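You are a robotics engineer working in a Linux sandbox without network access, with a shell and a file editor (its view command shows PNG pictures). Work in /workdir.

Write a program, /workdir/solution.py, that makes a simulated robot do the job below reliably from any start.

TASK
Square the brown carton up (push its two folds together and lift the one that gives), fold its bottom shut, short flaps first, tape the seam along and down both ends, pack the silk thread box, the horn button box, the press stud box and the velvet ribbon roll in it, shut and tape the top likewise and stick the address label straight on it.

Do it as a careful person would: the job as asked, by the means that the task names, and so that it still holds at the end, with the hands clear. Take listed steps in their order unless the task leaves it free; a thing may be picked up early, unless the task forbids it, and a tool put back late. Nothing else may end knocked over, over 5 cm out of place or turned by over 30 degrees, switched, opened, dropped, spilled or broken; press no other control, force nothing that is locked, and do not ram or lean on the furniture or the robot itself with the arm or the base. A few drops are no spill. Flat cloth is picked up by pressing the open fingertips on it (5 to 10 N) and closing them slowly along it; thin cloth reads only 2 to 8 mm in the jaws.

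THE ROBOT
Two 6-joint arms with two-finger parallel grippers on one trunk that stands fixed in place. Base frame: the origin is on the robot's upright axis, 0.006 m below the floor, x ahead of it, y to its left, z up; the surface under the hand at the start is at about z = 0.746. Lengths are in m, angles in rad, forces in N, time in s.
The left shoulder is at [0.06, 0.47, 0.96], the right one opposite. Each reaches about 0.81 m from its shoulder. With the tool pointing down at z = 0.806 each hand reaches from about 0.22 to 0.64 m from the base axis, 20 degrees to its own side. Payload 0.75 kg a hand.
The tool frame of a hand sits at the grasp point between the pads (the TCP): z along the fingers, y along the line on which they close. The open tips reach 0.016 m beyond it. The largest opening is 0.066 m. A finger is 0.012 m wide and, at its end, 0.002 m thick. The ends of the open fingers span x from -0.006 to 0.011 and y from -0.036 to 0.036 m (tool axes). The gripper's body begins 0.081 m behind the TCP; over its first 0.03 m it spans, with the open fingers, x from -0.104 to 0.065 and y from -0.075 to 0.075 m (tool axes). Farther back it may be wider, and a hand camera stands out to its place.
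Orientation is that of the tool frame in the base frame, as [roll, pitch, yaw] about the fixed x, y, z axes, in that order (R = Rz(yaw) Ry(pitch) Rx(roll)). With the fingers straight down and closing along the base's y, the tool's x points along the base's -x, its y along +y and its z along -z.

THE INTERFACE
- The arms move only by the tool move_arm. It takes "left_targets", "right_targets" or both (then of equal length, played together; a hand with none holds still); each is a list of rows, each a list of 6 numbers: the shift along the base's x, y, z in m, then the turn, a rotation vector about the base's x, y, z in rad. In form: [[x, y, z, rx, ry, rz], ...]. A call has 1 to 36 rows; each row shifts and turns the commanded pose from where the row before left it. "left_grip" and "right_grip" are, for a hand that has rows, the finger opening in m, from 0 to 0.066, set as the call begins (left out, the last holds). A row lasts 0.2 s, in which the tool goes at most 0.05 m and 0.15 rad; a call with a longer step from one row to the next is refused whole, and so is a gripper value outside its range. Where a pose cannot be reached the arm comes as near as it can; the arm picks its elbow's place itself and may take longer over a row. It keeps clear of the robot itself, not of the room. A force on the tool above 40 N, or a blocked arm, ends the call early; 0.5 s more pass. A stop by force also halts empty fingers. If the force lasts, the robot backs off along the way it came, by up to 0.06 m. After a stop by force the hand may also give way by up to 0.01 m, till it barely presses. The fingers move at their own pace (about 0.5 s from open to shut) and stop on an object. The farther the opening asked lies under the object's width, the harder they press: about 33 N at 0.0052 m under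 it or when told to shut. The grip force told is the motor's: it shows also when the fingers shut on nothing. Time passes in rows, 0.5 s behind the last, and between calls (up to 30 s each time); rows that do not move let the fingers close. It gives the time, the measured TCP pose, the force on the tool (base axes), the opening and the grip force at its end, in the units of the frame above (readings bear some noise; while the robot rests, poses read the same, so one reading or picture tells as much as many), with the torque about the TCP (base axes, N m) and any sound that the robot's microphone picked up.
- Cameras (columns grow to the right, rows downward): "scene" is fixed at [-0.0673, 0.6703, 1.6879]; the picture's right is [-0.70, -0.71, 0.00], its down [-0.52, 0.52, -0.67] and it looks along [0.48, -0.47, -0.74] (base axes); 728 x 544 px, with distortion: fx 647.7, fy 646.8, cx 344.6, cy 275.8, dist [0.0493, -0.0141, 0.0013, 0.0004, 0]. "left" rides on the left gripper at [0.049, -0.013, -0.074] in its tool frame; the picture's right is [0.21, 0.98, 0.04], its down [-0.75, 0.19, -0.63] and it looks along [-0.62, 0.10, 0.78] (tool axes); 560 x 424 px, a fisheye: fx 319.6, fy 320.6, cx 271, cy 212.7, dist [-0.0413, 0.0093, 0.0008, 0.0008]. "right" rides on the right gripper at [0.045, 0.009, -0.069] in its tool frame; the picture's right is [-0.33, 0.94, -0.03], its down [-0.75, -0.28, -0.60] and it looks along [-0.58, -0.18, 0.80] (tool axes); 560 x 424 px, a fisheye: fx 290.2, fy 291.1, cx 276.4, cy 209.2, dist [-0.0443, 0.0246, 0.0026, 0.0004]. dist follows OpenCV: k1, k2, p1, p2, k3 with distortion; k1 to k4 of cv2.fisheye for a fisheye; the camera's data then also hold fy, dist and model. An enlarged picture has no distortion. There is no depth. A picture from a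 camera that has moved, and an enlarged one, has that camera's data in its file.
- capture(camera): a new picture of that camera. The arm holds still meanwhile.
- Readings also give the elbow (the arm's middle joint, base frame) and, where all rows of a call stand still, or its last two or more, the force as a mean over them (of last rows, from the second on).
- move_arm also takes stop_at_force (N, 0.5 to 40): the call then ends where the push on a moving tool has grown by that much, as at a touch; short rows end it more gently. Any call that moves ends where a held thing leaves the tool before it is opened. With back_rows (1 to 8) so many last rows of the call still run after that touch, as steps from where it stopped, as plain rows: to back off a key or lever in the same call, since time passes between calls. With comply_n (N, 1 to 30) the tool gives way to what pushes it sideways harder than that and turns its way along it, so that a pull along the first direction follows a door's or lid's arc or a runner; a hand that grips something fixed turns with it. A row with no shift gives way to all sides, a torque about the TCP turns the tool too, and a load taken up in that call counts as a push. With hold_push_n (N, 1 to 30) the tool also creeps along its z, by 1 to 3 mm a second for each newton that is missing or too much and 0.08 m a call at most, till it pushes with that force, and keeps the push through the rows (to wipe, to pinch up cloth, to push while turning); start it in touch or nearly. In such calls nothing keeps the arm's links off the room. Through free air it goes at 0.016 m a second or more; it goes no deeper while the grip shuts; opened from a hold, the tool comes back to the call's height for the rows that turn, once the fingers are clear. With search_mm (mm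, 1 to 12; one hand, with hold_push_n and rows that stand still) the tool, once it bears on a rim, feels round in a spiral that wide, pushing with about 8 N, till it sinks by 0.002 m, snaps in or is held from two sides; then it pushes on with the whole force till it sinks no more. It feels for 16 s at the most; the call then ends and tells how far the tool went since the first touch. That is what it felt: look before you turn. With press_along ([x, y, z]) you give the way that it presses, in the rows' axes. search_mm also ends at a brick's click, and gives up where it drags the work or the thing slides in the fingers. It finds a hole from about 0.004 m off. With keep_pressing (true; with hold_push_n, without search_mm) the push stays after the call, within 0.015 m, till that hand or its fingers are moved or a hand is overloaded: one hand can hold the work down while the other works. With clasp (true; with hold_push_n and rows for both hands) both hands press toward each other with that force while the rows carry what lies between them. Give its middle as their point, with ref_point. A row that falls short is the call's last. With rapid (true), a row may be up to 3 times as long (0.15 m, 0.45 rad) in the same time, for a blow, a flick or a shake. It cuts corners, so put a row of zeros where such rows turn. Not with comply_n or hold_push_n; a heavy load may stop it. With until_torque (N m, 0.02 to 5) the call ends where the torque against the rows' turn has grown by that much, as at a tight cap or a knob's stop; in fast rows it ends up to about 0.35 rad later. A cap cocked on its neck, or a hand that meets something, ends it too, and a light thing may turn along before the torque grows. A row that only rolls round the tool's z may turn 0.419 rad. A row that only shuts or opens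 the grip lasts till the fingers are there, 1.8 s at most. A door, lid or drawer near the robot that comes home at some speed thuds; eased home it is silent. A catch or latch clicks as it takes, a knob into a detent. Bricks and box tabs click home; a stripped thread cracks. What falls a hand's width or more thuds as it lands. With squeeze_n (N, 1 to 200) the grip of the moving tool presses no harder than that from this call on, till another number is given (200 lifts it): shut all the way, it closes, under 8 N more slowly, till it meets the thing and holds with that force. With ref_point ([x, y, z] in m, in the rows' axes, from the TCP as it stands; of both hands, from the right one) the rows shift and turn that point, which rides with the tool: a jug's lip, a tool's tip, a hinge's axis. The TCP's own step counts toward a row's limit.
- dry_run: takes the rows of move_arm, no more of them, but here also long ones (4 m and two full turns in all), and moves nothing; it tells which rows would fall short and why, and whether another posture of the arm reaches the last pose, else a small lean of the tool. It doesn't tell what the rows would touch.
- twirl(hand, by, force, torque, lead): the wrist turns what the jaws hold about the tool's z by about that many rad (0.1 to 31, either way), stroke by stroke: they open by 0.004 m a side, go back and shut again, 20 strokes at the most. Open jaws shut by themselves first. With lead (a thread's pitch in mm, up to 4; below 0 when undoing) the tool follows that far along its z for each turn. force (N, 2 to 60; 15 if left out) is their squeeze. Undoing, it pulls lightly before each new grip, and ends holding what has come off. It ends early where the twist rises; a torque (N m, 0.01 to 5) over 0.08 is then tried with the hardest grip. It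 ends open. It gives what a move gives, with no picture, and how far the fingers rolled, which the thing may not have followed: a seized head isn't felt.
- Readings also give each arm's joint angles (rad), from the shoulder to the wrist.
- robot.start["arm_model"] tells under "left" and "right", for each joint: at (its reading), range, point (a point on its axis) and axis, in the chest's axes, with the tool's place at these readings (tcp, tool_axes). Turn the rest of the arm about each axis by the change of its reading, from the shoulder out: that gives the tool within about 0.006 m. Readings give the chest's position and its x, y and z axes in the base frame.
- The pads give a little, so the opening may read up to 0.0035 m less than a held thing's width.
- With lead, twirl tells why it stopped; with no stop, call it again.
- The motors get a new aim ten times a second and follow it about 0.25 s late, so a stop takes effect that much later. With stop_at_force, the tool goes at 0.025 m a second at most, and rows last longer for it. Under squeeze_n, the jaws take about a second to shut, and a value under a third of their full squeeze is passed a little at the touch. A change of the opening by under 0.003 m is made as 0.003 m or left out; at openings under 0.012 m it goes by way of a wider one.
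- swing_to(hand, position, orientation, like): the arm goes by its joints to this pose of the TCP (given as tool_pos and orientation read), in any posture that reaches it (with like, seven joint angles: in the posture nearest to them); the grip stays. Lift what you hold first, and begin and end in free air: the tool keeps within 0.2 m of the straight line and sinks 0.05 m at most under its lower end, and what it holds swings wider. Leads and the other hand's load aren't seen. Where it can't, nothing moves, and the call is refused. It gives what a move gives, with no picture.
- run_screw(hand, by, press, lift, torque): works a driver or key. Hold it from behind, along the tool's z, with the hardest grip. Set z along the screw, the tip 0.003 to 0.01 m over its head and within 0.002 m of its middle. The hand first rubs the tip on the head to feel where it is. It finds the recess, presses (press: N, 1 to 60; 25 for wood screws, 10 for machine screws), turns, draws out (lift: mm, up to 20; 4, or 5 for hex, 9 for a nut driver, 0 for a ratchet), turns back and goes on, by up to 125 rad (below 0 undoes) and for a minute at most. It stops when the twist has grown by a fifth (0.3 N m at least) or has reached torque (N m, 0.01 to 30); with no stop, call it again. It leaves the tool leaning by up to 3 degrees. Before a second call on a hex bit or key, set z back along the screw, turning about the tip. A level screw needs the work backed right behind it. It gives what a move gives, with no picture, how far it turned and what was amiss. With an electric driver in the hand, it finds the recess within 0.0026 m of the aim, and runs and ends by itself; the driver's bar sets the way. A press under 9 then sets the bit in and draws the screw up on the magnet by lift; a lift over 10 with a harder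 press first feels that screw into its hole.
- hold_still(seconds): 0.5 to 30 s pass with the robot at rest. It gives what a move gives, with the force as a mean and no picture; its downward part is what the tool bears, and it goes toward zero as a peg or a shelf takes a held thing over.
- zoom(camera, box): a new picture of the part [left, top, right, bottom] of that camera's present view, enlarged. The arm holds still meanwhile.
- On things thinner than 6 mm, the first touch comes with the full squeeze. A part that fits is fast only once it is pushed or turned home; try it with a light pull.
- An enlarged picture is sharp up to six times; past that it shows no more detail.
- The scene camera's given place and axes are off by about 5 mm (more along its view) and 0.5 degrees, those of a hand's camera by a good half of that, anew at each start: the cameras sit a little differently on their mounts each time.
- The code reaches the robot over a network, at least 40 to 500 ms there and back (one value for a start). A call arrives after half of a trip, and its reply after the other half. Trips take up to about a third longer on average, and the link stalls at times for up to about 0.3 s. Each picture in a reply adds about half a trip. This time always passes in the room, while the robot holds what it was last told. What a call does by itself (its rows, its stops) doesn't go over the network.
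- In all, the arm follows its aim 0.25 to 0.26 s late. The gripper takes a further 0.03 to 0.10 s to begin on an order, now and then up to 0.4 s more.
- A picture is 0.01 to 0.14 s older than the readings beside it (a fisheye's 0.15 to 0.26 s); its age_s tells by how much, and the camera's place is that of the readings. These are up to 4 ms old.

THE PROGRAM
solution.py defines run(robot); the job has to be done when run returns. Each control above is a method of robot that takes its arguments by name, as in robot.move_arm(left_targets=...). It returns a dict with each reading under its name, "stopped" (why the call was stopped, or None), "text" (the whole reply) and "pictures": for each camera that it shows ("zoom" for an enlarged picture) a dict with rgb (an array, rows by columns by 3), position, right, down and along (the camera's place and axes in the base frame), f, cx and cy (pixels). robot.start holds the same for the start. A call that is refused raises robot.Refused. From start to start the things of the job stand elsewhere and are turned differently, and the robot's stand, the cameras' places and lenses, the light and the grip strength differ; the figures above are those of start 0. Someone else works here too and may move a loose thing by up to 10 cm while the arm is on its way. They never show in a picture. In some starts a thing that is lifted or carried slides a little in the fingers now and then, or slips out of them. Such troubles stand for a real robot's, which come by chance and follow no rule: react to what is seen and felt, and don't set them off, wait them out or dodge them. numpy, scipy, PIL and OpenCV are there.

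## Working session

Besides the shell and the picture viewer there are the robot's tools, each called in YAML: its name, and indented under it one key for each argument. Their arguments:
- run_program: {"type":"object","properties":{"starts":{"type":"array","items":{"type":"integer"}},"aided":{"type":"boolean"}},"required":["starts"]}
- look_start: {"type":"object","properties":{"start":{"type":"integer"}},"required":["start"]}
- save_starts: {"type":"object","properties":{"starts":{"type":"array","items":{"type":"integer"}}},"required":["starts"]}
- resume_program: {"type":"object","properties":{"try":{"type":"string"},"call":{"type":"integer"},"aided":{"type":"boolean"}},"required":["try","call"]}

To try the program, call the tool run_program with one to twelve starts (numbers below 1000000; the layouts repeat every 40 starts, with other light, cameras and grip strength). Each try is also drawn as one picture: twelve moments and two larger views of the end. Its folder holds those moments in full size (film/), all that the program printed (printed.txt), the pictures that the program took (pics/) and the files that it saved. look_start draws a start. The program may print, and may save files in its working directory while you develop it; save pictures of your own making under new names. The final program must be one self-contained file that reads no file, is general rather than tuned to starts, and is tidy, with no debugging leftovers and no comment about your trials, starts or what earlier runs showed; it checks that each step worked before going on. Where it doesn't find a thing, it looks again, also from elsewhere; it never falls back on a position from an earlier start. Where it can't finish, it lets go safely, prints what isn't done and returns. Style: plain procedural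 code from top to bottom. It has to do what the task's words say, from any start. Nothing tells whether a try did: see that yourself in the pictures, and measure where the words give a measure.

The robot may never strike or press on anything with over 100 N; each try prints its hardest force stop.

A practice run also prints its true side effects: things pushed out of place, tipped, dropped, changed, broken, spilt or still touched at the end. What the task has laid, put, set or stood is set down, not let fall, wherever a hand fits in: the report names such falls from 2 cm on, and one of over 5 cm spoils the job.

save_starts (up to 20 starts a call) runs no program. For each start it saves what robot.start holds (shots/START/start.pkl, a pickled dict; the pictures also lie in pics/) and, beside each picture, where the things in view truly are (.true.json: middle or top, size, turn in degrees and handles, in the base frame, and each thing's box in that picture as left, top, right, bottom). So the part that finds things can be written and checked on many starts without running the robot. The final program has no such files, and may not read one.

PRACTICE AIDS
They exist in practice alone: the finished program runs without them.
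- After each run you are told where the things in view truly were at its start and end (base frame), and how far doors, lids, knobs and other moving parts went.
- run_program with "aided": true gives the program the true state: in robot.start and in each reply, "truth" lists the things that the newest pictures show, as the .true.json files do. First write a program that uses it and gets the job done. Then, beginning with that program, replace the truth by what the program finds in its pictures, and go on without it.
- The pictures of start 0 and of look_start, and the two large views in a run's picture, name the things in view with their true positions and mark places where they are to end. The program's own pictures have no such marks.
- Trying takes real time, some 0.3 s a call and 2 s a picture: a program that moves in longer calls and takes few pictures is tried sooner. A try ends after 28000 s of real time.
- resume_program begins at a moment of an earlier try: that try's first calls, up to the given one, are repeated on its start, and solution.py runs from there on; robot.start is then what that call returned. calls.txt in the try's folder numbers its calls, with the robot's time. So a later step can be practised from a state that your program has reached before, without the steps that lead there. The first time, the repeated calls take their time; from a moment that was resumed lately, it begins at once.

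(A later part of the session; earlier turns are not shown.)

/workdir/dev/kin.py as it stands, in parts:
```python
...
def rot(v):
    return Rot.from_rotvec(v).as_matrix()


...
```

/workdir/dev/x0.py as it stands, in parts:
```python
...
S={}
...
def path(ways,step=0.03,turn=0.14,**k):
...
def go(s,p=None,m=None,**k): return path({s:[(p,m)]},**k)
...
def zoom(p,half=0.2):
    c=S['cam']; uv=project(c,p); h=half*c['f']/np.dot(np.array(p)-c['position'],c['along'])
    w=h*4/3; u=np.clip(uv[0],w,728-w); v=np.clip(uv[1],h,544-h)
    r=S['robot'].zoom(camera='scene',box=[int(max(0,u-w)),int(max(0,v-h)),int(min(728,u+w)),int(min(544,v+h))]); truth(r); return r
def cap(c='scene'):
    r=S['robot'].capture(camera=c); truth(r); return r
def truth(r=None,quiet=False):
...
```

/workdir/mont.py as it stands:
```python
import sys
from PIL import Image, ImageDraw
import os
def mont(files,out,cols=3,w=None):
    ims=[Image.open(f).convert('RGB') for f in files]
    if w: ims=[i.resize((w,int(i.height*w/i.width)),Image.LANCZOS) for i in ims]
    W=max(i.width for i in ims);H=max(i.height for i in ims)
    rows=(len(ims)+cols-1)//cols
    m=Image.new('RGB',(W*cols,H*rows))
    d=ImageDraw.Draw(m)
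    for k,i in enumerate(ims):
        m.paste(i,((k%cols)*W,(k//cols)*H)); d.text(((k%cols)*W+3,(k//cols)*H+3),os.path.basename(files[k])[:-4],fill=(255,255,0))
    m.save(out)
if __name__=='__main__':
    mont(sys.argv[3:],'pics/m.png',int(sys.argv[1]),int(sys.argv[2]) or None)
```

View /workdir/pics/m.png

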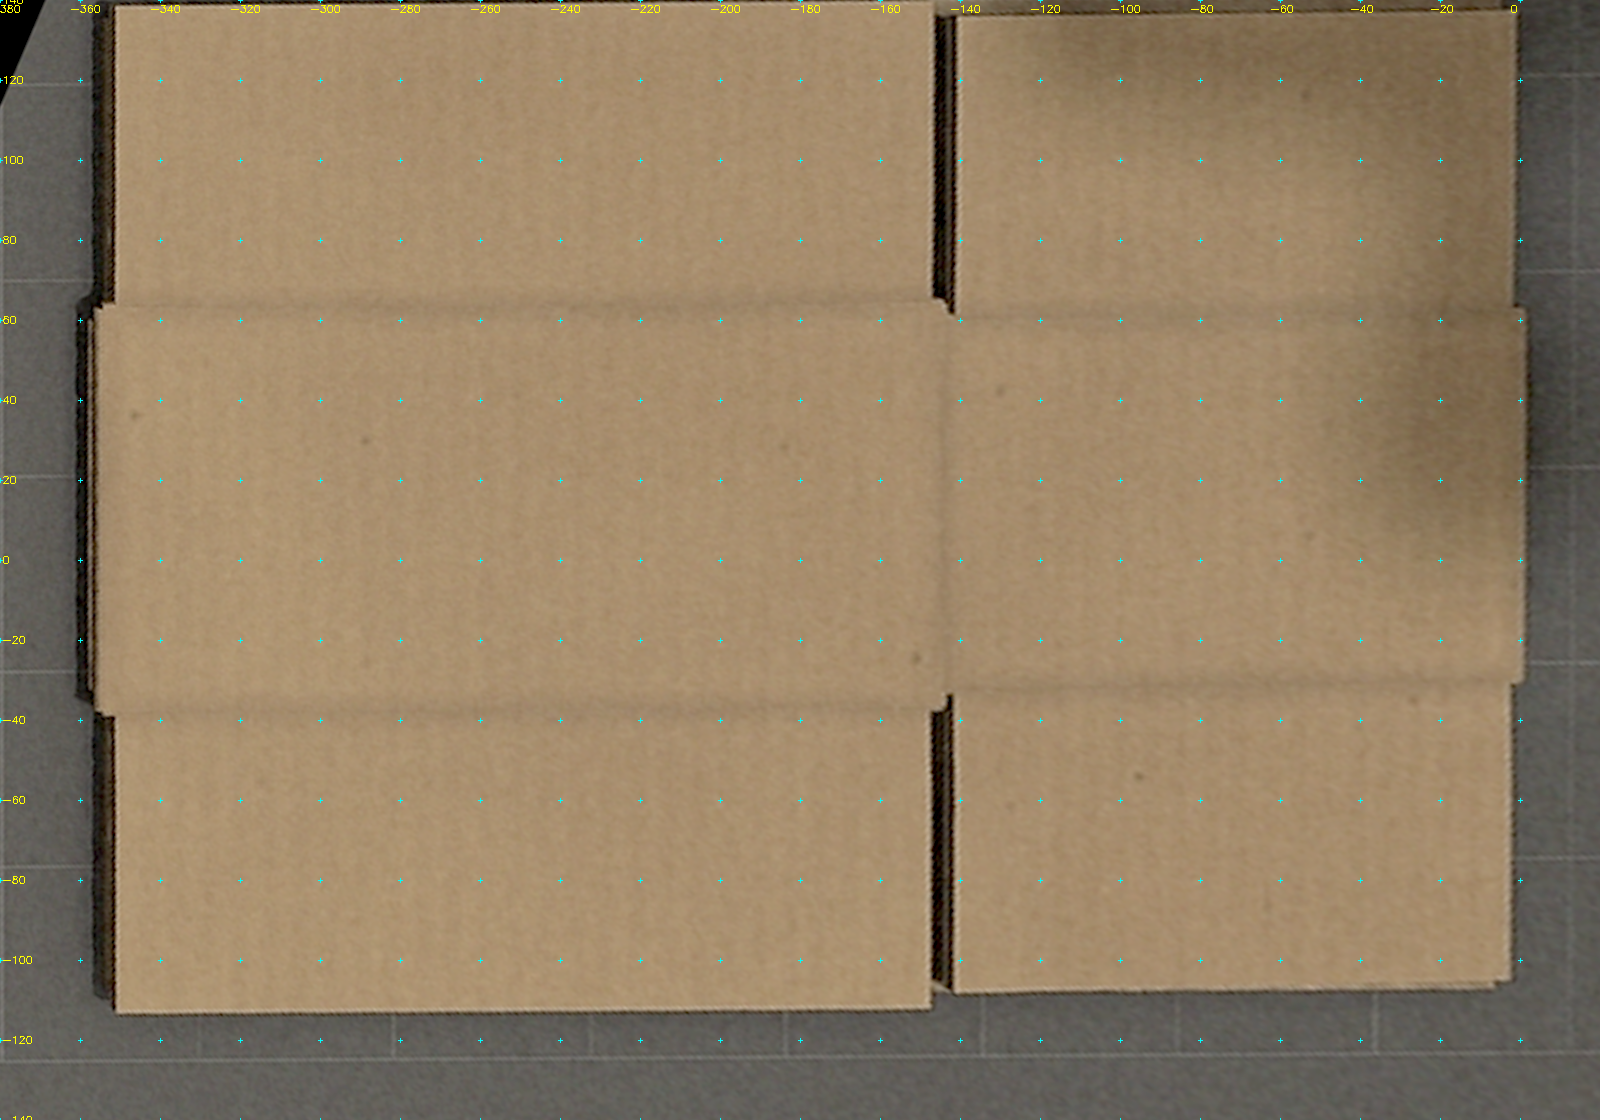

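```bash
cd /workdir && ls && cat dev/x0.py && cat dev/t.py && cat b.sh p.sh v.sh
```

```text
b.sh
dev
mont.py
p.sh
pics
runs
shots
show_truth.py
solution.py
start0
tools.py
v.sh
import cv2, pickle, os
np.set_printoptions(precision=4,suppress=True,linewidth=200)
S={}
DOWN=np.diag([-1.,1,-1])
D=np.pi/180
def begin(robot):
    S['robot']=robot; S['r']=robot.start; S['log']={}
    for s in SHOULDER: S[s]=pose(s)
    if robot.start['time']>0:
        import glob
        for f in sorted(glob.glob('/workdir/runs/*/cmd.pkl'))[::-1]:
            l=pickle.load(open(f,'rb')); k=key(robot.start)
            if k in l:
                S.update(l[k]); print('cmd restored from',f); break
        else: print('NO CMD')
def key(r): return (round(r['time'],1),tuple(np.round(r['right_tool_pos'],3)))
def pose(s):
    return np.array(S['r'][s+'_tool_pos']), Rot.from_euler('xyz',S['r'][s+'_orientation']).as_matrix()
def frame(z,x):
    z=unit(z); x=np.array(x,float); x=unit(x-np.dot(x,z)*z); return np.column_stack([x,np.cross(z,x),z])
def framey(z,y):
    z=unit(z); y=np.array(y,float); y=unit(y-np.dot(y,z)*z); return np.column_stack([np.cross(y,z),y,z])
def keep(r):
    S['r']=r
    S['log'][key(r)]={k:v for k,v in S.items() if k not in('robot','r','log')}; pickle.dump(S['log'],open('cmd.pkl','wb'))
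def report(r,sides):
    for s in sides:
        a,b=pose(s); p,m=S[s]
        print(s[0].upper(),r['time'],a.round(3),'e',((a-p)*1000).round(0),np.degrees(rotvec(b@m.T)).round(1),'F',r[s+'_contact_force'],'g',r[s+'_grip_width'],r['stopped'] or '',
          *[f'{k}: {v}' for k,v in r.items() if not k.startswith(('left_','right_','chest')) and 'allow' not in k and 'stop' not in k and k not in('stopped','text','time','truth','pictures')])
def path(ways,step=0.03,turn=0.14,**k):
    n=len(next(iter(ways.values()))); rows={s:[] for s in ways}
    for i in range(n):
        d={}
        for s in ways:
            p,m=ways[s][i]; p0,m0=S[s]; p=p0 if p is None else np.array(p,float); m=m0 if m is None else m
            d[s]=np.r_[p-p0,rotvec(m@m0.T)]; S[s]=(p,m)
        c=max(1,int(np.ceil(max(max(np.linalg.norm(v[:3])/step,np.linalg.norm(v[3:])/turn) for v in d.values()))))
        for s in ways: rows[s]+=[[float(x) for x in d[s]/c]]*c
    N=len(rows[s])
    for i in range(0,N,36):
        r=S['robot'].move_arm(**{s+'_targets':rows[s][i:i+36] for s in ways},**k); S['r']=r
        report(r,ways)
        if r['stopped'] or 'out of reach' in r['text']:
            for s in ways: S[s]=pose(s)
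            break
    keep(r)
    return r
def go(s,p=None,m=None,**k): return path({s:[(p,m)]},**k)
def fine(s,p,m=None,n=2,**k):
    m=S[s][1] if m is None else m
    r=go(s,p,m,**k)
    for i in range(n):
        a,b=pose(s)
        if np.linalg.norm(p-a)<0.0015: break
        r=go(s,S[s][0]+p-a,m@b.T@S[s][1])
    return r
def grip(s,w,**k): return path({s:[(None,None)]*3},**{s+'_grip':w},**k)
def swing(s,p,m,**k):
    r=S['robot'].swing_to(hand=s,position=[float(x) for x in p],orientation=[float(x) for x in Rot.from_matrix(m).as_euler('xyz')],**k)
    S[s]=(np.array(p,float),m); keep(r); report(r,[s])
def zoom(p,half=0.2):
    c=S['cam']; uv=project(c,p); h=half*c['f']/np.dot(np.array(p)-c['position'],c['along'])
    w=h*4/3; u=np.clip(uv[0],w,728-w); v=np.clip(uv[1],h,544-h)
    r=S['robot'].zoom(camera='scene',box=[int(max(0,u-w)),int(max(0,v-h)),int(min(728,u+w)),int(min(544,v+h))]); truth(r); return r
def cap(c='scene'):
    r=S['robot'].capture(camera=c); truth(r); return r
def truth(r=None,quiet=False):
    r=r or S['r']; o='   T '
    T={t['name']:t for t in r.get('truth',[])}; S.setdefault('T',{}).update(T)
    for n in sorted(T):
        t=T[n]
        if 'now' in t:
            if abs(t['now'])>1.5: o+=''.join(w[0] for w in n.split()[2:]).upper()+f"={t['now']:.1f} "
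        elif n in('brown carton','red tape gun')[:S.get('tn',1)]: o+=f"{n.split()[-1]}{t.get('centre',t.get('top'))} y{t.get('yaw')} t{t.get('tilt')} "
    if not quiet: print(o)
    return T
def flat():
    t=S['T']['brown carton left wall']; i=S['T']['brown carton inside']; C=rot(Z*(i['yaw']+90)*D)
    o=np.array(t['centre'])+C@[0,0.075,0]; o[2]=S['T']['black project board']['foot_top_z'][1]
    return o,C
def variant(starts):
    b=np.array(S['T']['black project board']['centre'][:2])
    P={0:(.469,-.283),1:(.419,-.157),2:(.42,-.164),3:(.522,-.234),4:(.483,-.283),5:(.483,-.093),6:(.469,-.148),7:(.45,-.178),8:(.485,-.198),9:(.441,-.153),10:(.464,-.194),11:(.482,-.305),12:(.403,-.207),13:(.39,-.405),14:(.479,-.331),15:(.482,-.172),16:(.479,-.136),17:(.504,-.105),18:(.456,-.226),19:(.458,-.123)}
    return int(np.argmin([np.linalg.norm(b-P[s]) for s in starts]))
def touch(s,d=-Z,step=0.003,n=15,f=7):
    for i in range(n):
        a=pose(s)[0]; r=go(s,S[s][0]+d*step)
        if -np.dot(r[s+'_contact_force'],d)>f and np.dot(pose(s)[0]-a,d)<step*0.6: break
TIP=np.array([0.002,0,0.016])
def tip(p,m): return np.array(p)-m@TIP, m
def tipnow(s):
    p,m=pose(s); return p+m@TIP
def cloud(lo,hi,d=0.015):
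    return np.stack(np.meshgrid(*[np.linspace(a,b,int(np.ceil((b-a)/d/1000))+1) for a,b in zip(lo,hi)]),-1).reshape(-1,3)/1000
BODY=np.vstack([cloud((-26,-76,-98),(30,76,-73)),cloud((-34,-25,-185),(25,25,-98)),cloud((-110,-25,-137),(-34,25,-93)),cloud((30,-28,-92),(68,28,-62)),cloud((-45,-45,-245),(45,45,-180))])
def hull(w):
    f=[]
    for z,x0,x1,y0,y1 in ((16,-4,8,0,2),(0,-8,12,1,9),(-15,-13,17,2,16),(-30,-19,24,4,23),(-45,-24,35,6,27),(-60,-16,26,6,27)):
        for sg in(-1,1): f+=[(x,sg*(y+w*500),z) for x in(x0,x1) for y in(y0,y1)]
    return np.vstack([BODY,np.array(f)/1000])
def boxdist(pts,c,m,half):
    q=np.abs((pts-c)@m)-half
    return np.linalg.norm(np.maximum(q,0),axis=-1)+np.minimum(q.max(-1),0)
def world():
    b=S['T']['black project board']; B=rot(Z*(b['yaw']+90)*D); o=np.array(b['centre'])+Z*0.006; G=B@rot(Z*10*D); g=o+B@[0.007,-0.321,0.029]
    return {'feeder':(o+B@[0.104,0.3,0.037],B,[0.06,0.06,0.038]),'label':(o+B@[0.078,0.3,0.075],B,[0.057,0.038,0.002]),
      'roll':(g+G@[0.035,0.008,0],G,[0.055,0.055,0.029]),'gun':(g+G@[0,-0.03,0],G,[0.153,0.03,0.025]),'board':(o-Z*0.05,B,[0.18,0.43,0.05]),
      'leaflet':(o+B@[0.295,0.01,0.12],B@rot(Y*30*D),[0.005,0.19,0.15])}
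def clear(p,m,w=0.066):
    pts=p+hull(w)@m.T
    return {k:round(1000*boxdist(pts,*v).min()) for k,v in world().items() if boxdist(pts,*v).min()<0.02}
def init(robot):
    begin(robot)
    if 'cam' not in S: S['cam']={k:v for k,v in robot.start['pictures']['scene'].items() if k!='rgb'}
    truth()

def run(robot):
    init(robot)
    try: main(robot)
    finally: print(' '*3000)
def main(robot):
    o,C=flat(); v=variant([2,9,7,10])
    tl=lambda a:[0,np.sin(a*D),-np.cos(a*D)]
    h=0; F=30; x=-0.025
    if v==0: mL,mR,wl,wr,oL,oR=frame(tl(-20),-Y),frame(tl(0),-Y),0.02,0.02,0.006,-0.006
    if v==1: mL,mR,wl,wr,oL,oR=frame(tl(-30),-X),frame(tl(0),-Y),0,0.02,0.004,-0.006; x=-0.035
    if v==2: mL,mR,wl,wr,oL,oR=frame(tl(-20),-Y),frame(tl(22),Y),0.02,0.02,0.006,-0.006; h=0.005
    if v==3: mL,mR,wl,wr,oL,oR=frame(tl(-20),-Y),frame(tl(0),-Y),0.02,0.02,0.006,-0.006; F=9
    mL=C@mL;mR=C@mR
    pl=o+C@[x,oL+0.006,0]; pr=o+C@[x,-0.36+oR-0.008,0]
    print(clear(*tip(pl,mL),wl),clear(*tip(pr,mR),wr))
    path({'left':[tip(pl+Z*0.1,mL)],'right':[tip(pr+Z*0.1,mR)]},left_grip=wl,right_grip=wr)
    fine('left',*tip(pl+Z*0.016,mL)); fine('right',*tip(pr+Z*0.016,mR))
    for s in('left','right'):
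        touch(s); p=pose(s)[0]; go(s,S[s][0]+Z*0.005)
    if h:
        for i in range(12):
            if pose(s)[0][2]>p[2]+h-0.001: break
            go(s,S[s][0]+Z*0.002)
    for i in range(18):
        r=path({'right':[(S['right'][0]+C@Y*0.003,None)],'left':[(S['left'][0]-C@[0.001,0.002,0],None)]}); truth()
        if r['right_contact_force'][1]<-F: break
    cap('left'); cap('right')
    for i in range(8):
        r=go('right',S['right'][0]+C@([0,0,0.004] if v<3 else [0,0.0013*i,0.02])); truth()
    zoom(o-Y*0.18,0.22)
cd /workdir; cat dev/kin.py dev/cam.py dev/x0.py dev/t.py > solution.py
cd /workdir; n=$(ls -d runs/* | tail -1 | cut -d_ -f1); for d in ${n}_*; do echo "== $d"; grep -v '^ *$' $d/printed.txt | grep -E "${1:-.}" | tail -${2:-200} | cut -c1-260; done
cd /workdir; n=$(ls -d runs/* | tail -1 | cut -d_ -f1); python3 mont.py ${1:-3} ${2:-600} $(ls ${n}_*${3}/pics/*.png | grep -v /000_ | grep -E "${4:-.}")
```

```bash
cd /workdir && cat dev/kin.py dev/cam.py tools.py && ls runs runs/009* | head -60
```

```text
import numpy as np
from scipy.spatial.transform import Rotation as Rot

SHOULDER = {"left": np.array([0.06, 0.47, 0.96]), "right": np.array([0.06, -0.47, 0.96])}
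UPPER, BEND, FORE, HAND = 0.30585, 0.19595, 0.3, 0.1997
LOW = np.array([-3.054, -1.815, 0.035, -3.054, -1.832, -3.054])
HIGH = np.array([3.054, 1.221, 3.106, 3.054, 2.199, 3.054])
X, Y, Z = np.eye(3)


def unit(v):
    v = np.asarray(v, float)
    return v / np.linalg.norm(v)


def rot(v):
    return Rot.from_rotvec(v).as_matrix()


def rotvec(m):
    return Rot.from_matrix(m).as_rotvec()


def fk(side, q):
    """Elbow, wrist, TCP and tool axes; q is in the right arm's signs."""
    a = rot(Z * q[0])
    elbow = SHOULDER[side] + a @ rot(Y * (q[1] + BEND)) @ Z * UPPER
    b = a @ rot(Y * (q[1] + q[2]))
    wrist = elbow + b @ Z * FORE
    m = b @ rot(Z * q[3]) @ rot(Y * q[4]) @ rot(Z * q[5])
    return elbow, wrist, wrist + m @ Z * HAND, m


def ik(side, p, m):
    w = p - m[:, 2] * HAND - SHOULDER[side]
    d = np.linalg.norm(w)
    c = (d * d - UPPER ** 2 - FORE ** 2) / (2 * UPPER * FORE)
    if abs(c) > 1:
        return []
    e = np.arccos(c)
    q0 = np.arctan2(w[1], w[0])
    q1 = np.arccos(w[2] / d) - np.arctan2(FORE * np.sin(e), UPPER + FORE * c) - BEND
    q2 = e + BEND
    n = (rot(Z * q0) @ rot(Y * (q1 + q2))).T @ m
    out = []
    for s in (1, -1):
        q = np.array([q0, q1, q2, np.arctan2(s * n[1, 2], s * n[0, 2]), s * np.arccos(np.clip(n[2, 2], -1, 1)),
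                      np.arctan2(s * n[2, 1], -s * n[2, 0])])
        if np.all(q >= LOW) and np.all(q <= HIGH):
            out.append(q)
    return out


def joints(reply, side):
    q = np.delete(np.array(reply[side + "_joint angles"], float), 2)
    return q * ([-1, 1, 1, -1, 1, -1] if side == "left" else 1)


def project(cam, pts):
    d = np.asarray(pts, float) - cam["position"]
    x, y, z = d @ cam["right"], d @ cam["down"], d @ cam["along"]
    k = cam.get("dist")
    if cam.get("model") == "fisheye":
        r = np.hypot(x, y) + 1e-12
        t = np.minimum(np.arctan2(r, z), 1.6)
        s = t * (1 + k[0] * t ** 2 + k[1] * t ** 4 + k[2] * t ** 6 + k[3] * t ** 8) / r
        x, y = x * s, y * s
    else:
        z = np.maximum(z, 1e-3)
        x, y = x / z, y / z
        if k is not None:
            r = np.minimum(x * x + y * y, 1.2)
            s = 1 + k[0] * r + k[1] * r ** 2 + k[4] * r ** 3
            x, y = (x * s + 2 * k[2] * x * y + k[3] * (r + 2 * x * x),
                    y * s + k[2] * (r + 2 * y * y) + 2 * k[3] * x * y)
    return np.stack([cam["cx"] + cam["f"] * x, cam["cy"] + cam.get("fy", cam["f"]) * y], -1)
import json,cv2,numpy as np,sys,glob,pickle,os
np.set_printoptions(precision=4,suppress=True,linewidth=220)
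exec(open('/workdir/dev/kin.py').read()); exec(open('/workdir/dev/cam.py').read())
def load(f):
    c=json.load(open(f[:-4]+'.json')); c={k:(np.array(v) if isinstance(v,list) else v) for k,v in c.items()}
    c['rgb']=cv2.imread(f)[:,:,::-1].copy(); return c
def ortho(c,o,ex,ey,xr,yr,res):
    xs=np.arange(xr[0],xr[1],res); ys=np.arange(yr[1],yr[0],-res)
    P=np.array(o)+xs[None,:,None]*np.array(ex)+ys[:,None,None]*np.array(ey)
    uv=project(c,P).astype(np.float32)
    return cv2.remap(c['rgb'],uv[...,0],uv[...,1],cv2.INTER_CUBIC)
def grid(im,xr,yr,res,st=0.02):
    im=im.copy()
    for x in np.arange(np.ceil(xr[0]/st)*st,xr[1],st):
        u=int(round((x-xr[0])/res)); cv2.putText(im,f'{x*1000:.0f}',(u-10,12),0,0.35,(255,255,0),1)
        for y in np.arange(np.ceil(yr[0]/st)*st,yr[1],st):
            v=int(round((yr[1]-y)/res)); cv2.drawMarker(im,(u,v),(0,255,255),cv2.MARKER_CROSS,5); cv2.putText(im,f'{y*1000:.0f}',(2,v+3),0,0.35,(255,255,0),1)
    return im
def save(im,f='/workdir/pics/m.png'): cv2.imwrite(f,np.ascontiguousarray(im[:,:,::-1]))
def gam(im,g=0.6): return (255*(im/255.)**g).astype(np.uint8)
def jac(side,q):
    J=np.zeros((6,6)); _,_,p,m=fk(side,q)
    for i in range(6):
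        d=np.zeros(6); d[i]=1e-6; _,_,p2,m2=fk(side,q+d); J[:3,i]=(p2-p)/1e-6; J[3:,i]=rotvec(m2@m.T)/1e-6
    return J
runs:
002_start4
003_start14
004_start4
005_start2
005_start6
005_start8
006_start2
007_start2
008_start2
008_start7
008_start9
009_start10
009_start2
009_start7
009_start9

runs/009_start10:
calls.txt
cmd.pkl
film
film.png
pics
printed.txt
solution.py

runs/009_start2:
calls.txt
cmd.pkl
film
film.png
pics
printed.txt
solution.py

runs/009_start7:
calls.txt
cmd.pkl
film
film.png
pics
printed.txt
solution.py

runs/009_start9:
calls.txt
cmd.pkl
film
film.png
pics
printed.txt
solution.py
```

View /workdir/start0/pics/000_scene.png

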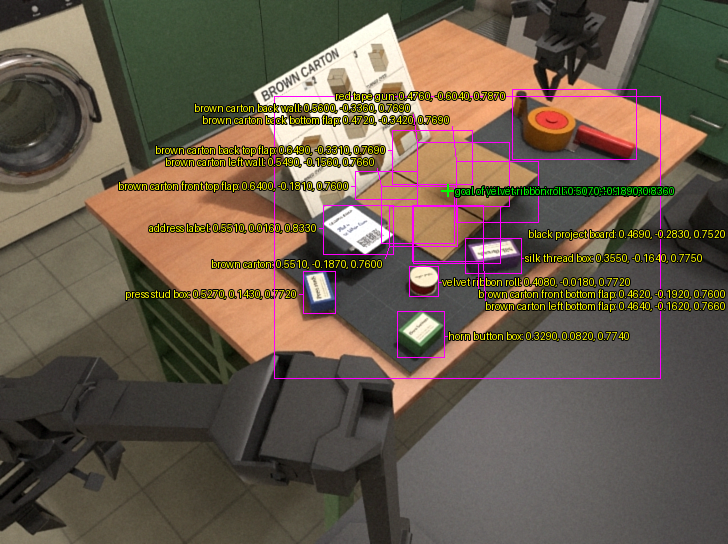

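```bash
cd /workdir && grep -v '^ *$' runs/009_start7/printed.txt | cut -c1-230 | tail -70; cat runs/009_start7/calls.txt | cut -c1-150 | tail -30; ls runs/009_start7/pics; cat shots/7/pics/*scene.true.json | head -c 5000
```

```text
R 37.3 [ 0.403 -0.373  0.776] e [-9. -2. -4.] [-1.2  1.3 -0.4] F [-1.2, -0.1, -3.1] g 0.0201 
L 37.3 [0.45  0.022 0.769] e [1. 4. 6.] [ 1.  -0.8  0.4] F [-7.5, 8.6, 7.2] g 0.0207 
   T carton[0.463, -0.104, 0.755] y-96.0 t0 BW=178.0 LW=2.0 RW=2.0 
R 38.4 [ 0.403 -0.369  0.776] e [-9. -2. -4.] [-1.   1.3 -0.4] F [-0.3, -2.1, -3.1] g 0.0201 
L 38.4 [0.45  0.022 0.769] e [2. 6. 6.] [ 1.1 -0.9  0.5] F [-5.0, 7.7, 7.1] g 0.0204 
   T carton[0.463, -0.102, 0.755] y-96.0 t0 BW=178.0 LW=2.0 RW=2.0 
R 39.5 [ 0.403 -0.367  0.776] e [-9. -3. -4.] [-1.1  1.4 -0.7] F [-1.1, -3.2, -3.8] g 0.0201 
L 39.5 [0.45  0.02  0.769] e [3. 7. 6.] [ 1.2 -1.   0.5] F [-8.2, 10.9, 8.0] g 0.0204 
   T carton[0.464, -0.101, 0.755] y-97.0 t0 BW=178.0 LW=2.0 RW=2.0 
R 40.5 [ 0.404 -0.367  0.776] e [-9. -5. -4.] [-1.2  1.4 -0.9] F [-1.9, -5.7, -2.7] g 0.0201 
L 40.5 [0.45  0.02  0.769] e [4. 8. 6.] [ 1.3 -0.9  0.5] F [-5.8, 10.9, 7.7] g 0.0207 
   T carton[0.466, -0.1, 0.755] y-96.0 t0 BW=178.0 LW=2.0 RW=2.0 
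R 41.6 [ 0.405 -0.367  0.777] e [-9. -8. -3.] [-1.4  1.3 -1.2] F [-2.3, -7.3, -2.0] g 0.0201 
L 41.6 [0.45  0.02  0.769] e [ 6. 10.  6.] [ 1.5 -0.9  0.7] F [-9.6, 16.0, 9.2] g 0.0207 
   T carton[0.467, -0.1, 0.755] y-95.0 t0 BW=178.0 LW=2.0 RW=2.0 
R 42.7 [ 0.407 -0.366  0.777] e [ -7. -10.  -3.] [-1.6  1.3 -1.5] F [-2.6, -10.9, -2.6] g 0.0201 
L 42.7 [0.451 0.02  0.769] e [ 7. 12.  6.] [ 1.7 -0.8  0.9] F [-11.0, 18.1, 10.6] g 0.021 
   T carton[0.467, -0.1, 0.755] y-95.0 t0 BW=178.0 LW=2.0 RW=2.0 
R 43.8 [ 0.408 -0.366  0.777] e [ -6. -14.  -3.] [-1.6  1.  -1.8] F [-4.5, -14.3, -1.7] g 0.0201 
L 43.8 [0.451 0.02  0.769] e [ 8. 14.  6.] [ 1.8 -0.8  1.1] F [-9.7, 19.0, 12.3] g 0.021 
   T carton[0.468, -0.1, 0.755] y-95.0 t0 BW=178.0 LW=2.0 RW=2.0 
R 44.9 [ 0.408 -0.366  0.777] e [ -6. -16.  -3.] [-1.9  1.  -2.2] F [-3.8, -17.7, -1.5] g 0.0201 
L 44.9 [0.452 0.021 0.769] e [10. 16.  5.] [ 1.9 -0.8  1.2] F [-11.7, 23.0, 12.2] g 0.021 
   T carton[0.469, -0.099, 0.755] y-95.0 t0 BW=178.0 LW=2.0 RW=2.0 
R 46.0 [ 0.41  -0.366  0.777] e [ -5. -19.  -3.] [-1.9  1.  -2.4] F [-4.7, -18.6, -0.8] g 0.0201 
L 46.0 [0.452 0.021 0.769] e [12. 18.  6.] [ 2.1 -0.9  1.3] F [-10.5, 23.8, 13.5] g 0.021 
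   T carton[0.47, -0.099, 0.755] y-95.0 t0 BW=178.0 LW=2.0 RW=2.0 
R 47.1 [ 0.411 -0.366  0.777] e [ -4. -22.  -3.] [-2.1  0.9 -2.7] F [-3.9, -21.2, -0.4] g 0.0204 
L 47.1 [0.453 0.021 0.769] e [14. 20.  6.] [ 2.2 -0.9  1.5] F [-11.0, 26.9, 12.8] g 0.021 
   T carton[0.471, -0.099, 0.755] y-94.0 t0 BW=177.9 LW=2.0 RW=2.1 
R 48.2 [ 0.412 -0.364  0.777] e [ -4. -23.  -3.] [-2.3  0.8 -2.9] F [-4.9, -24.4, 0.2] g 0.0204 
L 48.2 [0.453 0.021 0.769] e [15. 22.  6.] [ 2.4 -1.   1.6] F [-11.7, 27.6, 14.9] g 0.021 
   T carton[0.471, -0.099, 0.755] y-94.0 t0 BW=176.8 LW=3.2 RW=3.2 
R 49.3 [ 0.413 -0.364  0.778] e [ -3. -26.  -2.] [-2.4  0.7 -3.1] F [-4.7, -26.9, 1.3] g 0.0204 
L 49.3 [0.454 0.022 0.769] e [17. 25.  6.] [ 2.6 -1.   1.8] F [-11.7, 29.3, 14.3] g 0.021 
   T carton[0.472, -0.098, 0.755] y-94.0 t0 BW=176.7 LW=3.3 RW=3.3 
R 50.4 [ 0.414 -0.364  0.778] e [ -2. -29.  -2.] [-2.5  0.6 -3.5] F [-6.6, -28.1, 0.9] g 0.0204 
L 50.4 [0.454 0.022 0.769] e [19. 26.  6.] [ 2.6 -1.   1.8] F [-9.9, 29.2, 14.8] g 0.021 
   T carton[0.473, -0.098, 0.755] y-94.0 t0 BW=176.5 LW=3.5 RW=3.5 
R 51.8 [ 0.416 -0.365  0.779] e [ -0. -33.  -1.] [-2.5  0.5 -3.9] F [3.1, -1.7, -0.2] g 0.0201 stopped in row 1 (left hand): the force on the tool passed its limit at 40 N (the readings are from after the stop); the commanded pose
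L 51.8 [0.455 0.022 0.769] e [21. 28.  6.] [ 2.9 -0.9  2. ] F [-1.9, 1.9, 4.2] g 0.021 stopped in row 1 (left hand): the force on the tool passed its limit at 40 N (the readings are from after the stop); the commanded pose is now 
   T carton[0.474, -0.098, 0.755] y-94.0 t0 BW=176.4 LW=3.6 RW=3.6 
R 52.9 [ 0.416 -0.365  0.778] e [-0. -3. -0.] [ 0.   0.1 -0.4] F [-0.9, -4.1, 0.8] g 0.0204 
L 52.9 [0.455 0.022 0.769] e [1. 2. 0.] [ 0.1 -0.  -0. ] F [-5.5, 6.6, 2.9] g 0.0207 
   T carton[0.474, -0.098, 0.755] y-94.0 t0 BW=176.5 LW=3.5 RW=3.5 
R 54.0 [ 0.416 -0.364  0.778] e [-0. -6. -0.] [-0.1  0.1 -0.6] F [-1.1, -5.7, 0.1] g 0.0204 
L 54.0 [0.455 0.022 0.769] e [3. 4. 0.] [ 0.2 -0.2  0.2] F [-3.5, 7.0, 3.8] g 0.0204 
   T carton[0.475, -0.098, 0.755] y-94.0 t0 BW=176.6 LW=3.4 RW=3.4 
R 55.1 [ 0.416 -0.363  0.778] e [-1. -7. -0.] [-0.2  0.  -0.7] F [-3.0, -7.1, 0.7] g 0.0204 
L 55.1 [0.456 0.023 0.769] e [5. 7. 1.] [ 0.7 -0.4  0. ] F [-8.5, 13.4, 1.1] g 0.0204 
   T carton[0.475, -0.097, 0.755] y-94.0 t0 BW=176.6 LW=3.4 RW=3.4 
   T carton[0.475, -0.097, 0.755] y-94.0 t0 BW=176.6 LW=3.4 RW=3.4 
   T carton[0.475, -0.097, 0.755] y-94.0 t0 BW=176.6 LW=3.4 RW=3.4 
R 57.3 [ 0.415 -0.362  0.778] e [-2. -7. -4.] [-0.5  0.4 -0.8] F [-2.9, -6.4, -1.8] g 0.0204 
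   T carton[0.475, -0.097, 0.755] y-94.0 t0 BW=176.7 LW=3.3 RW=3.3 
R 58.4 [ 0.413 -0.362  0.778] e [-4. -7. -8.] [-0.6  1.1 -0.8] F [-1.6, -5.5, -4.8] g 0.0204 
   T carton[0.475, -0.097, 0.755] y-95.0 t0 BW=176.8 LW=3.2 RW=3.2 
R 59.5 [ 0.412 -0.362  0.78 ] e [ -5.  -7. -11.] [-0.6  1.4 -0.8] F [-1.1, -5.1, -5.6] g 0.0204 
   T carton[0.474, -0.097, 0.755] y-95.0 t0 BW=176.8 LW=3.2 RW=3.2 
R 60.6 [ 0.412 -0.362  0.784] e [ -5.  -6. -11.] [-0.6  1.4 -0.8] F [-1.4, -5.2, -5.2] g 0.0204 
   T carton[0.474, -0.097, 0.756] y-95.0 t1 BW=176.8 LW=3.2 RW=3.2 
R 61.7 [ 0.412 -0.362  0.788] e [ -5.  -6. -11.] [-0.5  1.5 -0.7] F [-1.3, -5.5, -6.0] g 0.0204 
   T carton[0.474, -0.097, 0.758] y-95.0 t1 BW=176.8 LW=3.2 RW=3.2 
R 62.8 [ 0.412 -0.362  0.792] e [ -5.  -6. -11.] [-0.5  1.5 -0.7] F [-0.2, -4.5, -5.3] g 0.0204 
   T carton[0.474, -0.097, 0.759] y-95.0 t2 BW=176.8 LW=3.2 RW=3.2 
R 63.9 [ 0.412 -0.361  0.797] e [ -5.  -6. -10.] [-0.4  1.3 -0.6] F [-1.0, -3.8, -5.6] g 0.0204 
   T carton[0.474, -0.097, 0.76] y-95.0 t3 BW=176.8 LW=3.2 RW=3.2 
R 65.0 [ 0.412 -0.361  0.8  ] e [ -5.  -5. -10.] [-0.4  1.4 -0.6] F [-1.0, -4.5, -6.0] g 0.0204 
   T carton[0.475, -0.097, 0.761] y-95.0 t3 BW=176.8 LW=3.2 RW=3.2 
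   T carton[0.475, -0.097, 0.761] y-94.0 t3 BW=176.8 LW=3.2 RW=3.2 
29 35.1 s move_arm
30 36.2 s move_arm
31 37.3 s move_arm
32 38.4 s move_arm
33 39.5 s move_arm
34 40.5 s move_arm
35 41.6 s move_arm
36 42.7 s move_arm
37 43.8 s move_arm
38 44.9 s move_arm
39 46.0 s move_arm
40 47.1 s move_arm
41 48.2 s move_arm
42 49.3 s move_arm
43 50.4 s move_arm
44 51.8 s move_arm
45 52.9 s move_arm
46 54.0 s move_arm
47 55.1 s move_arm
48 55.5 s capture
49 56.0 s capture
50 57.3 s move_arm
51 58.4 s move_arm
52 59.5 s move_arm
53 60.6 s move_arm
54 61.7 s move_arm
55 62.8 s move_arm
56 63.9 s move_arm
57 65.0 s move_arm
58 65.3 s zoom
000_left.json
000_left.png
000_right.json
000_right.png
000_scene.json
000_scene.png
057_left.json
057_left.png
059_right.json
059_right.png
069_zoom.json
069_zoom.png
{"time_s": 0.0, "things": [{"name": "brown carton", "centre": [0.463, -0.104, 0.755], "size": [0.21, 0.101, 0.004], "yaw": -96.0, "tilt": 0, "foot_top_z": [0.753, 0.756]}, {"name": "silk thread box", "centre": [0.341, 0.15, 0.769], "size": [0.085, 0.045, 0.032], "yaw": -164.0, "tilt": 0, "foot_top_z": [0.753, 0.785], "box": [177, 257, 230, 296]}, {"name": "brown carton inside", "top": [0.418, -0.099, 0.831], "size": [0.198, 0.138], "yaw": -96.0}, {"name": "horn button box", "centre": [0.383, 0.252, 0.768], "size": [0.06, 0.048, 0.03], "yaw": 92.0, "tilt": 0, "foot_top_z": [0.753, 0.783], "box": [194, 232, 229, 262]}, {"name": "press stud box", "centre": [0.545, 0.231, 0.766], "size": [0.07, 0.042, 0.026], "yaw": -151.0, "tilt": 0, "foot_top_z": [0.753, 0.779], "box": [272, 222, 298, 252]}, {"name": "velvet ribbon roll", "centre": [0.431, 0.134, 0.768], "size": [0.055, 0.055, 0.03], "yaw": 23.0, "tilt": 0, "foot_top_z": [0.753, 0.783], "box": [237, 256, 268, 285]}, {"name": "address label",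 "centre": [0.559, 0.113, 0.828], "size": [0.076, 0.114, 0.0], "yaw": -96.0, "tilt": 0, "foot_top_z": [0.827, 0.829], "box": [285, 220, 353, 249]}, {"name": "brown carton left bottom flap", "centre": [0.381, -0.066, 0.761], "handles": [[0.349, -0.087, 0.762]], "moves": "turns", "axis": [-0.1, -0.99, 0.03], "pivot": [0.419, -0.069, 0.761], "now": 0.0, "shut_open": [90.0, 0.0], "box": [231, 311, 294, 367]}, {"name": "brown carton front bottom flap", "centre": [0.374, -0.095, 0.755], "handles": [[0.348, -0.059, 0.755]], "moves": "turns", "axis": [0.1, 1.0, 0.0], "pivot": [0.412, -0.099, 0.755], "now": 0.0, "shut_open": [90.0, 0.0], "box": [228, 321, 291, 396]}, {"name": "brown carton left wall", "centre": [0.465, -0.074, 0.761], "moves": "turns", "axis": [-1.0, 0.1, 0.0], "pivot": [0.458, -0.148, 0.762], "now": 2.0, "shut_open": [90.0, 0.0], "box": [273, 300, 351, 357]}, {"name": "brown carton back bottom flap", "centre": [0.36, -0.244, 0.764], "handles": [[0.327, -0.275, 0.764]], "moves": "turns", "axis": [-0.1, -1.0, 0.0], "pivot": [0.398, -0.248, 0.764], "now": 0.0, "shut_open": [90.0, 0.0], "box": [246, 358, 330, 460]}, {"name": "black project board", "centre": [0.45, -0.178, 0.747], "size": [0.86, 0.36, 0.012], "yaw": -96.0, "tilt": 0, "foot_top_z": [0.741, 0.753], "box": [175, 243, 577, 559]}, {"name": "brown carton right bottom flap", "centre": [0.361, -0.275, 0.757], "handles": [[0.333, -0.248, 0.757]], "moves": "turns", "axis": [0.1, 0.99, -0.03], "pivot": [0.399, -0.278, 0.757], "now": -0.0, "shut_open": [90.0, 0.0], "box": [280, 447, 331, 462]}, {"name": "brown carton back wall", "centre": [0.448, -0.253, 0.764], "moves": "turns", "axis": [-1.0, 0.1, 0.0], "pivot": [0.438, -0.357, 0.762], "now": 178.0, "shut_open": [90.0, 0.0], "box": [292, 345, 401, 449]}, {"name":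 "brown carton right wall", "centre": [0.445, -0.283, 0.757], "moves": "turns", "axis": [-1.0, 0.1, 0.0], "pivot": [0.452, -0.208, 0.756], "now": 2.0, "shut_open": [90.0, 0.0], "box": [334, 433, 398, 451]}, {"name": "brown carton left top flap", "centre": [0.55, -0.082, 0.761], "handles": [[0.58, -0.085, 0.761]], "moves": "turns", "axis": [0.1, 0.99, -0.03], "pivot": [0.512, -0.078, 0.761], "now": 0.0, "shut_open": [90.0, 0.0], "box": [324, 293, 393, 345]}]}
```

View /workdir/runs/009_start7/film.png

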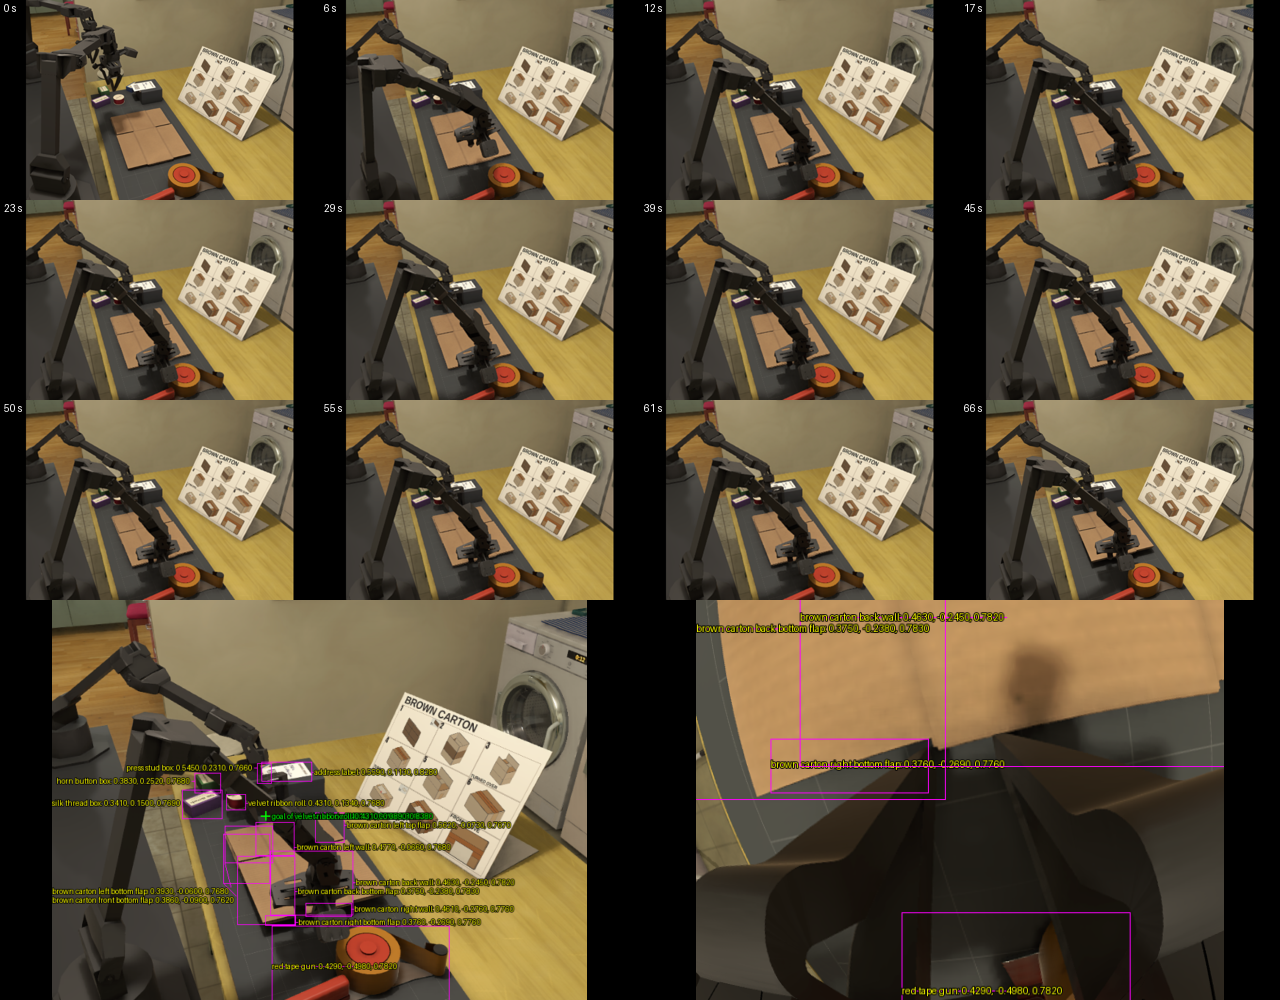

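```bash
cd /workdir && cat > dev/t.py <<'E'
def main(robot):
    C=rot(Z*-5*D)
    th=3.3; p0=S['right'][0].copy(); l0=S['left'][0].copy()
    for a in (6,9,12,16,20,25,30,40,50,60,70,80,90,95):
        k=min(1,max(0,(a-9)/16))
        d=C@[0,0.15*(np.cos(th*D)-np.cos(a*D))-0.022*k,0.15*(np.sin(a*D)-np.sin(th*D))+0.008]
        r=path({'right':[(p0+d,None)],'left':[(l0+k*np.array([0.012,0.02,0]),None)]}); truth()
        if a in(20,60): zoom([0.46,-0.12,0.8],0.22)
    zoom([0.46,-0.12,0.8],0.22); cap('right'); cap('left')
    for i in range(4):
        go('right',S['right'][0]-Y*0.012); truth()
    r=robot.hold_still(seconds=5); truth(r)
    zoom([0.46,-0.12,0.8],0.22)
E
sh b.sh
```

```text
(no output)
```

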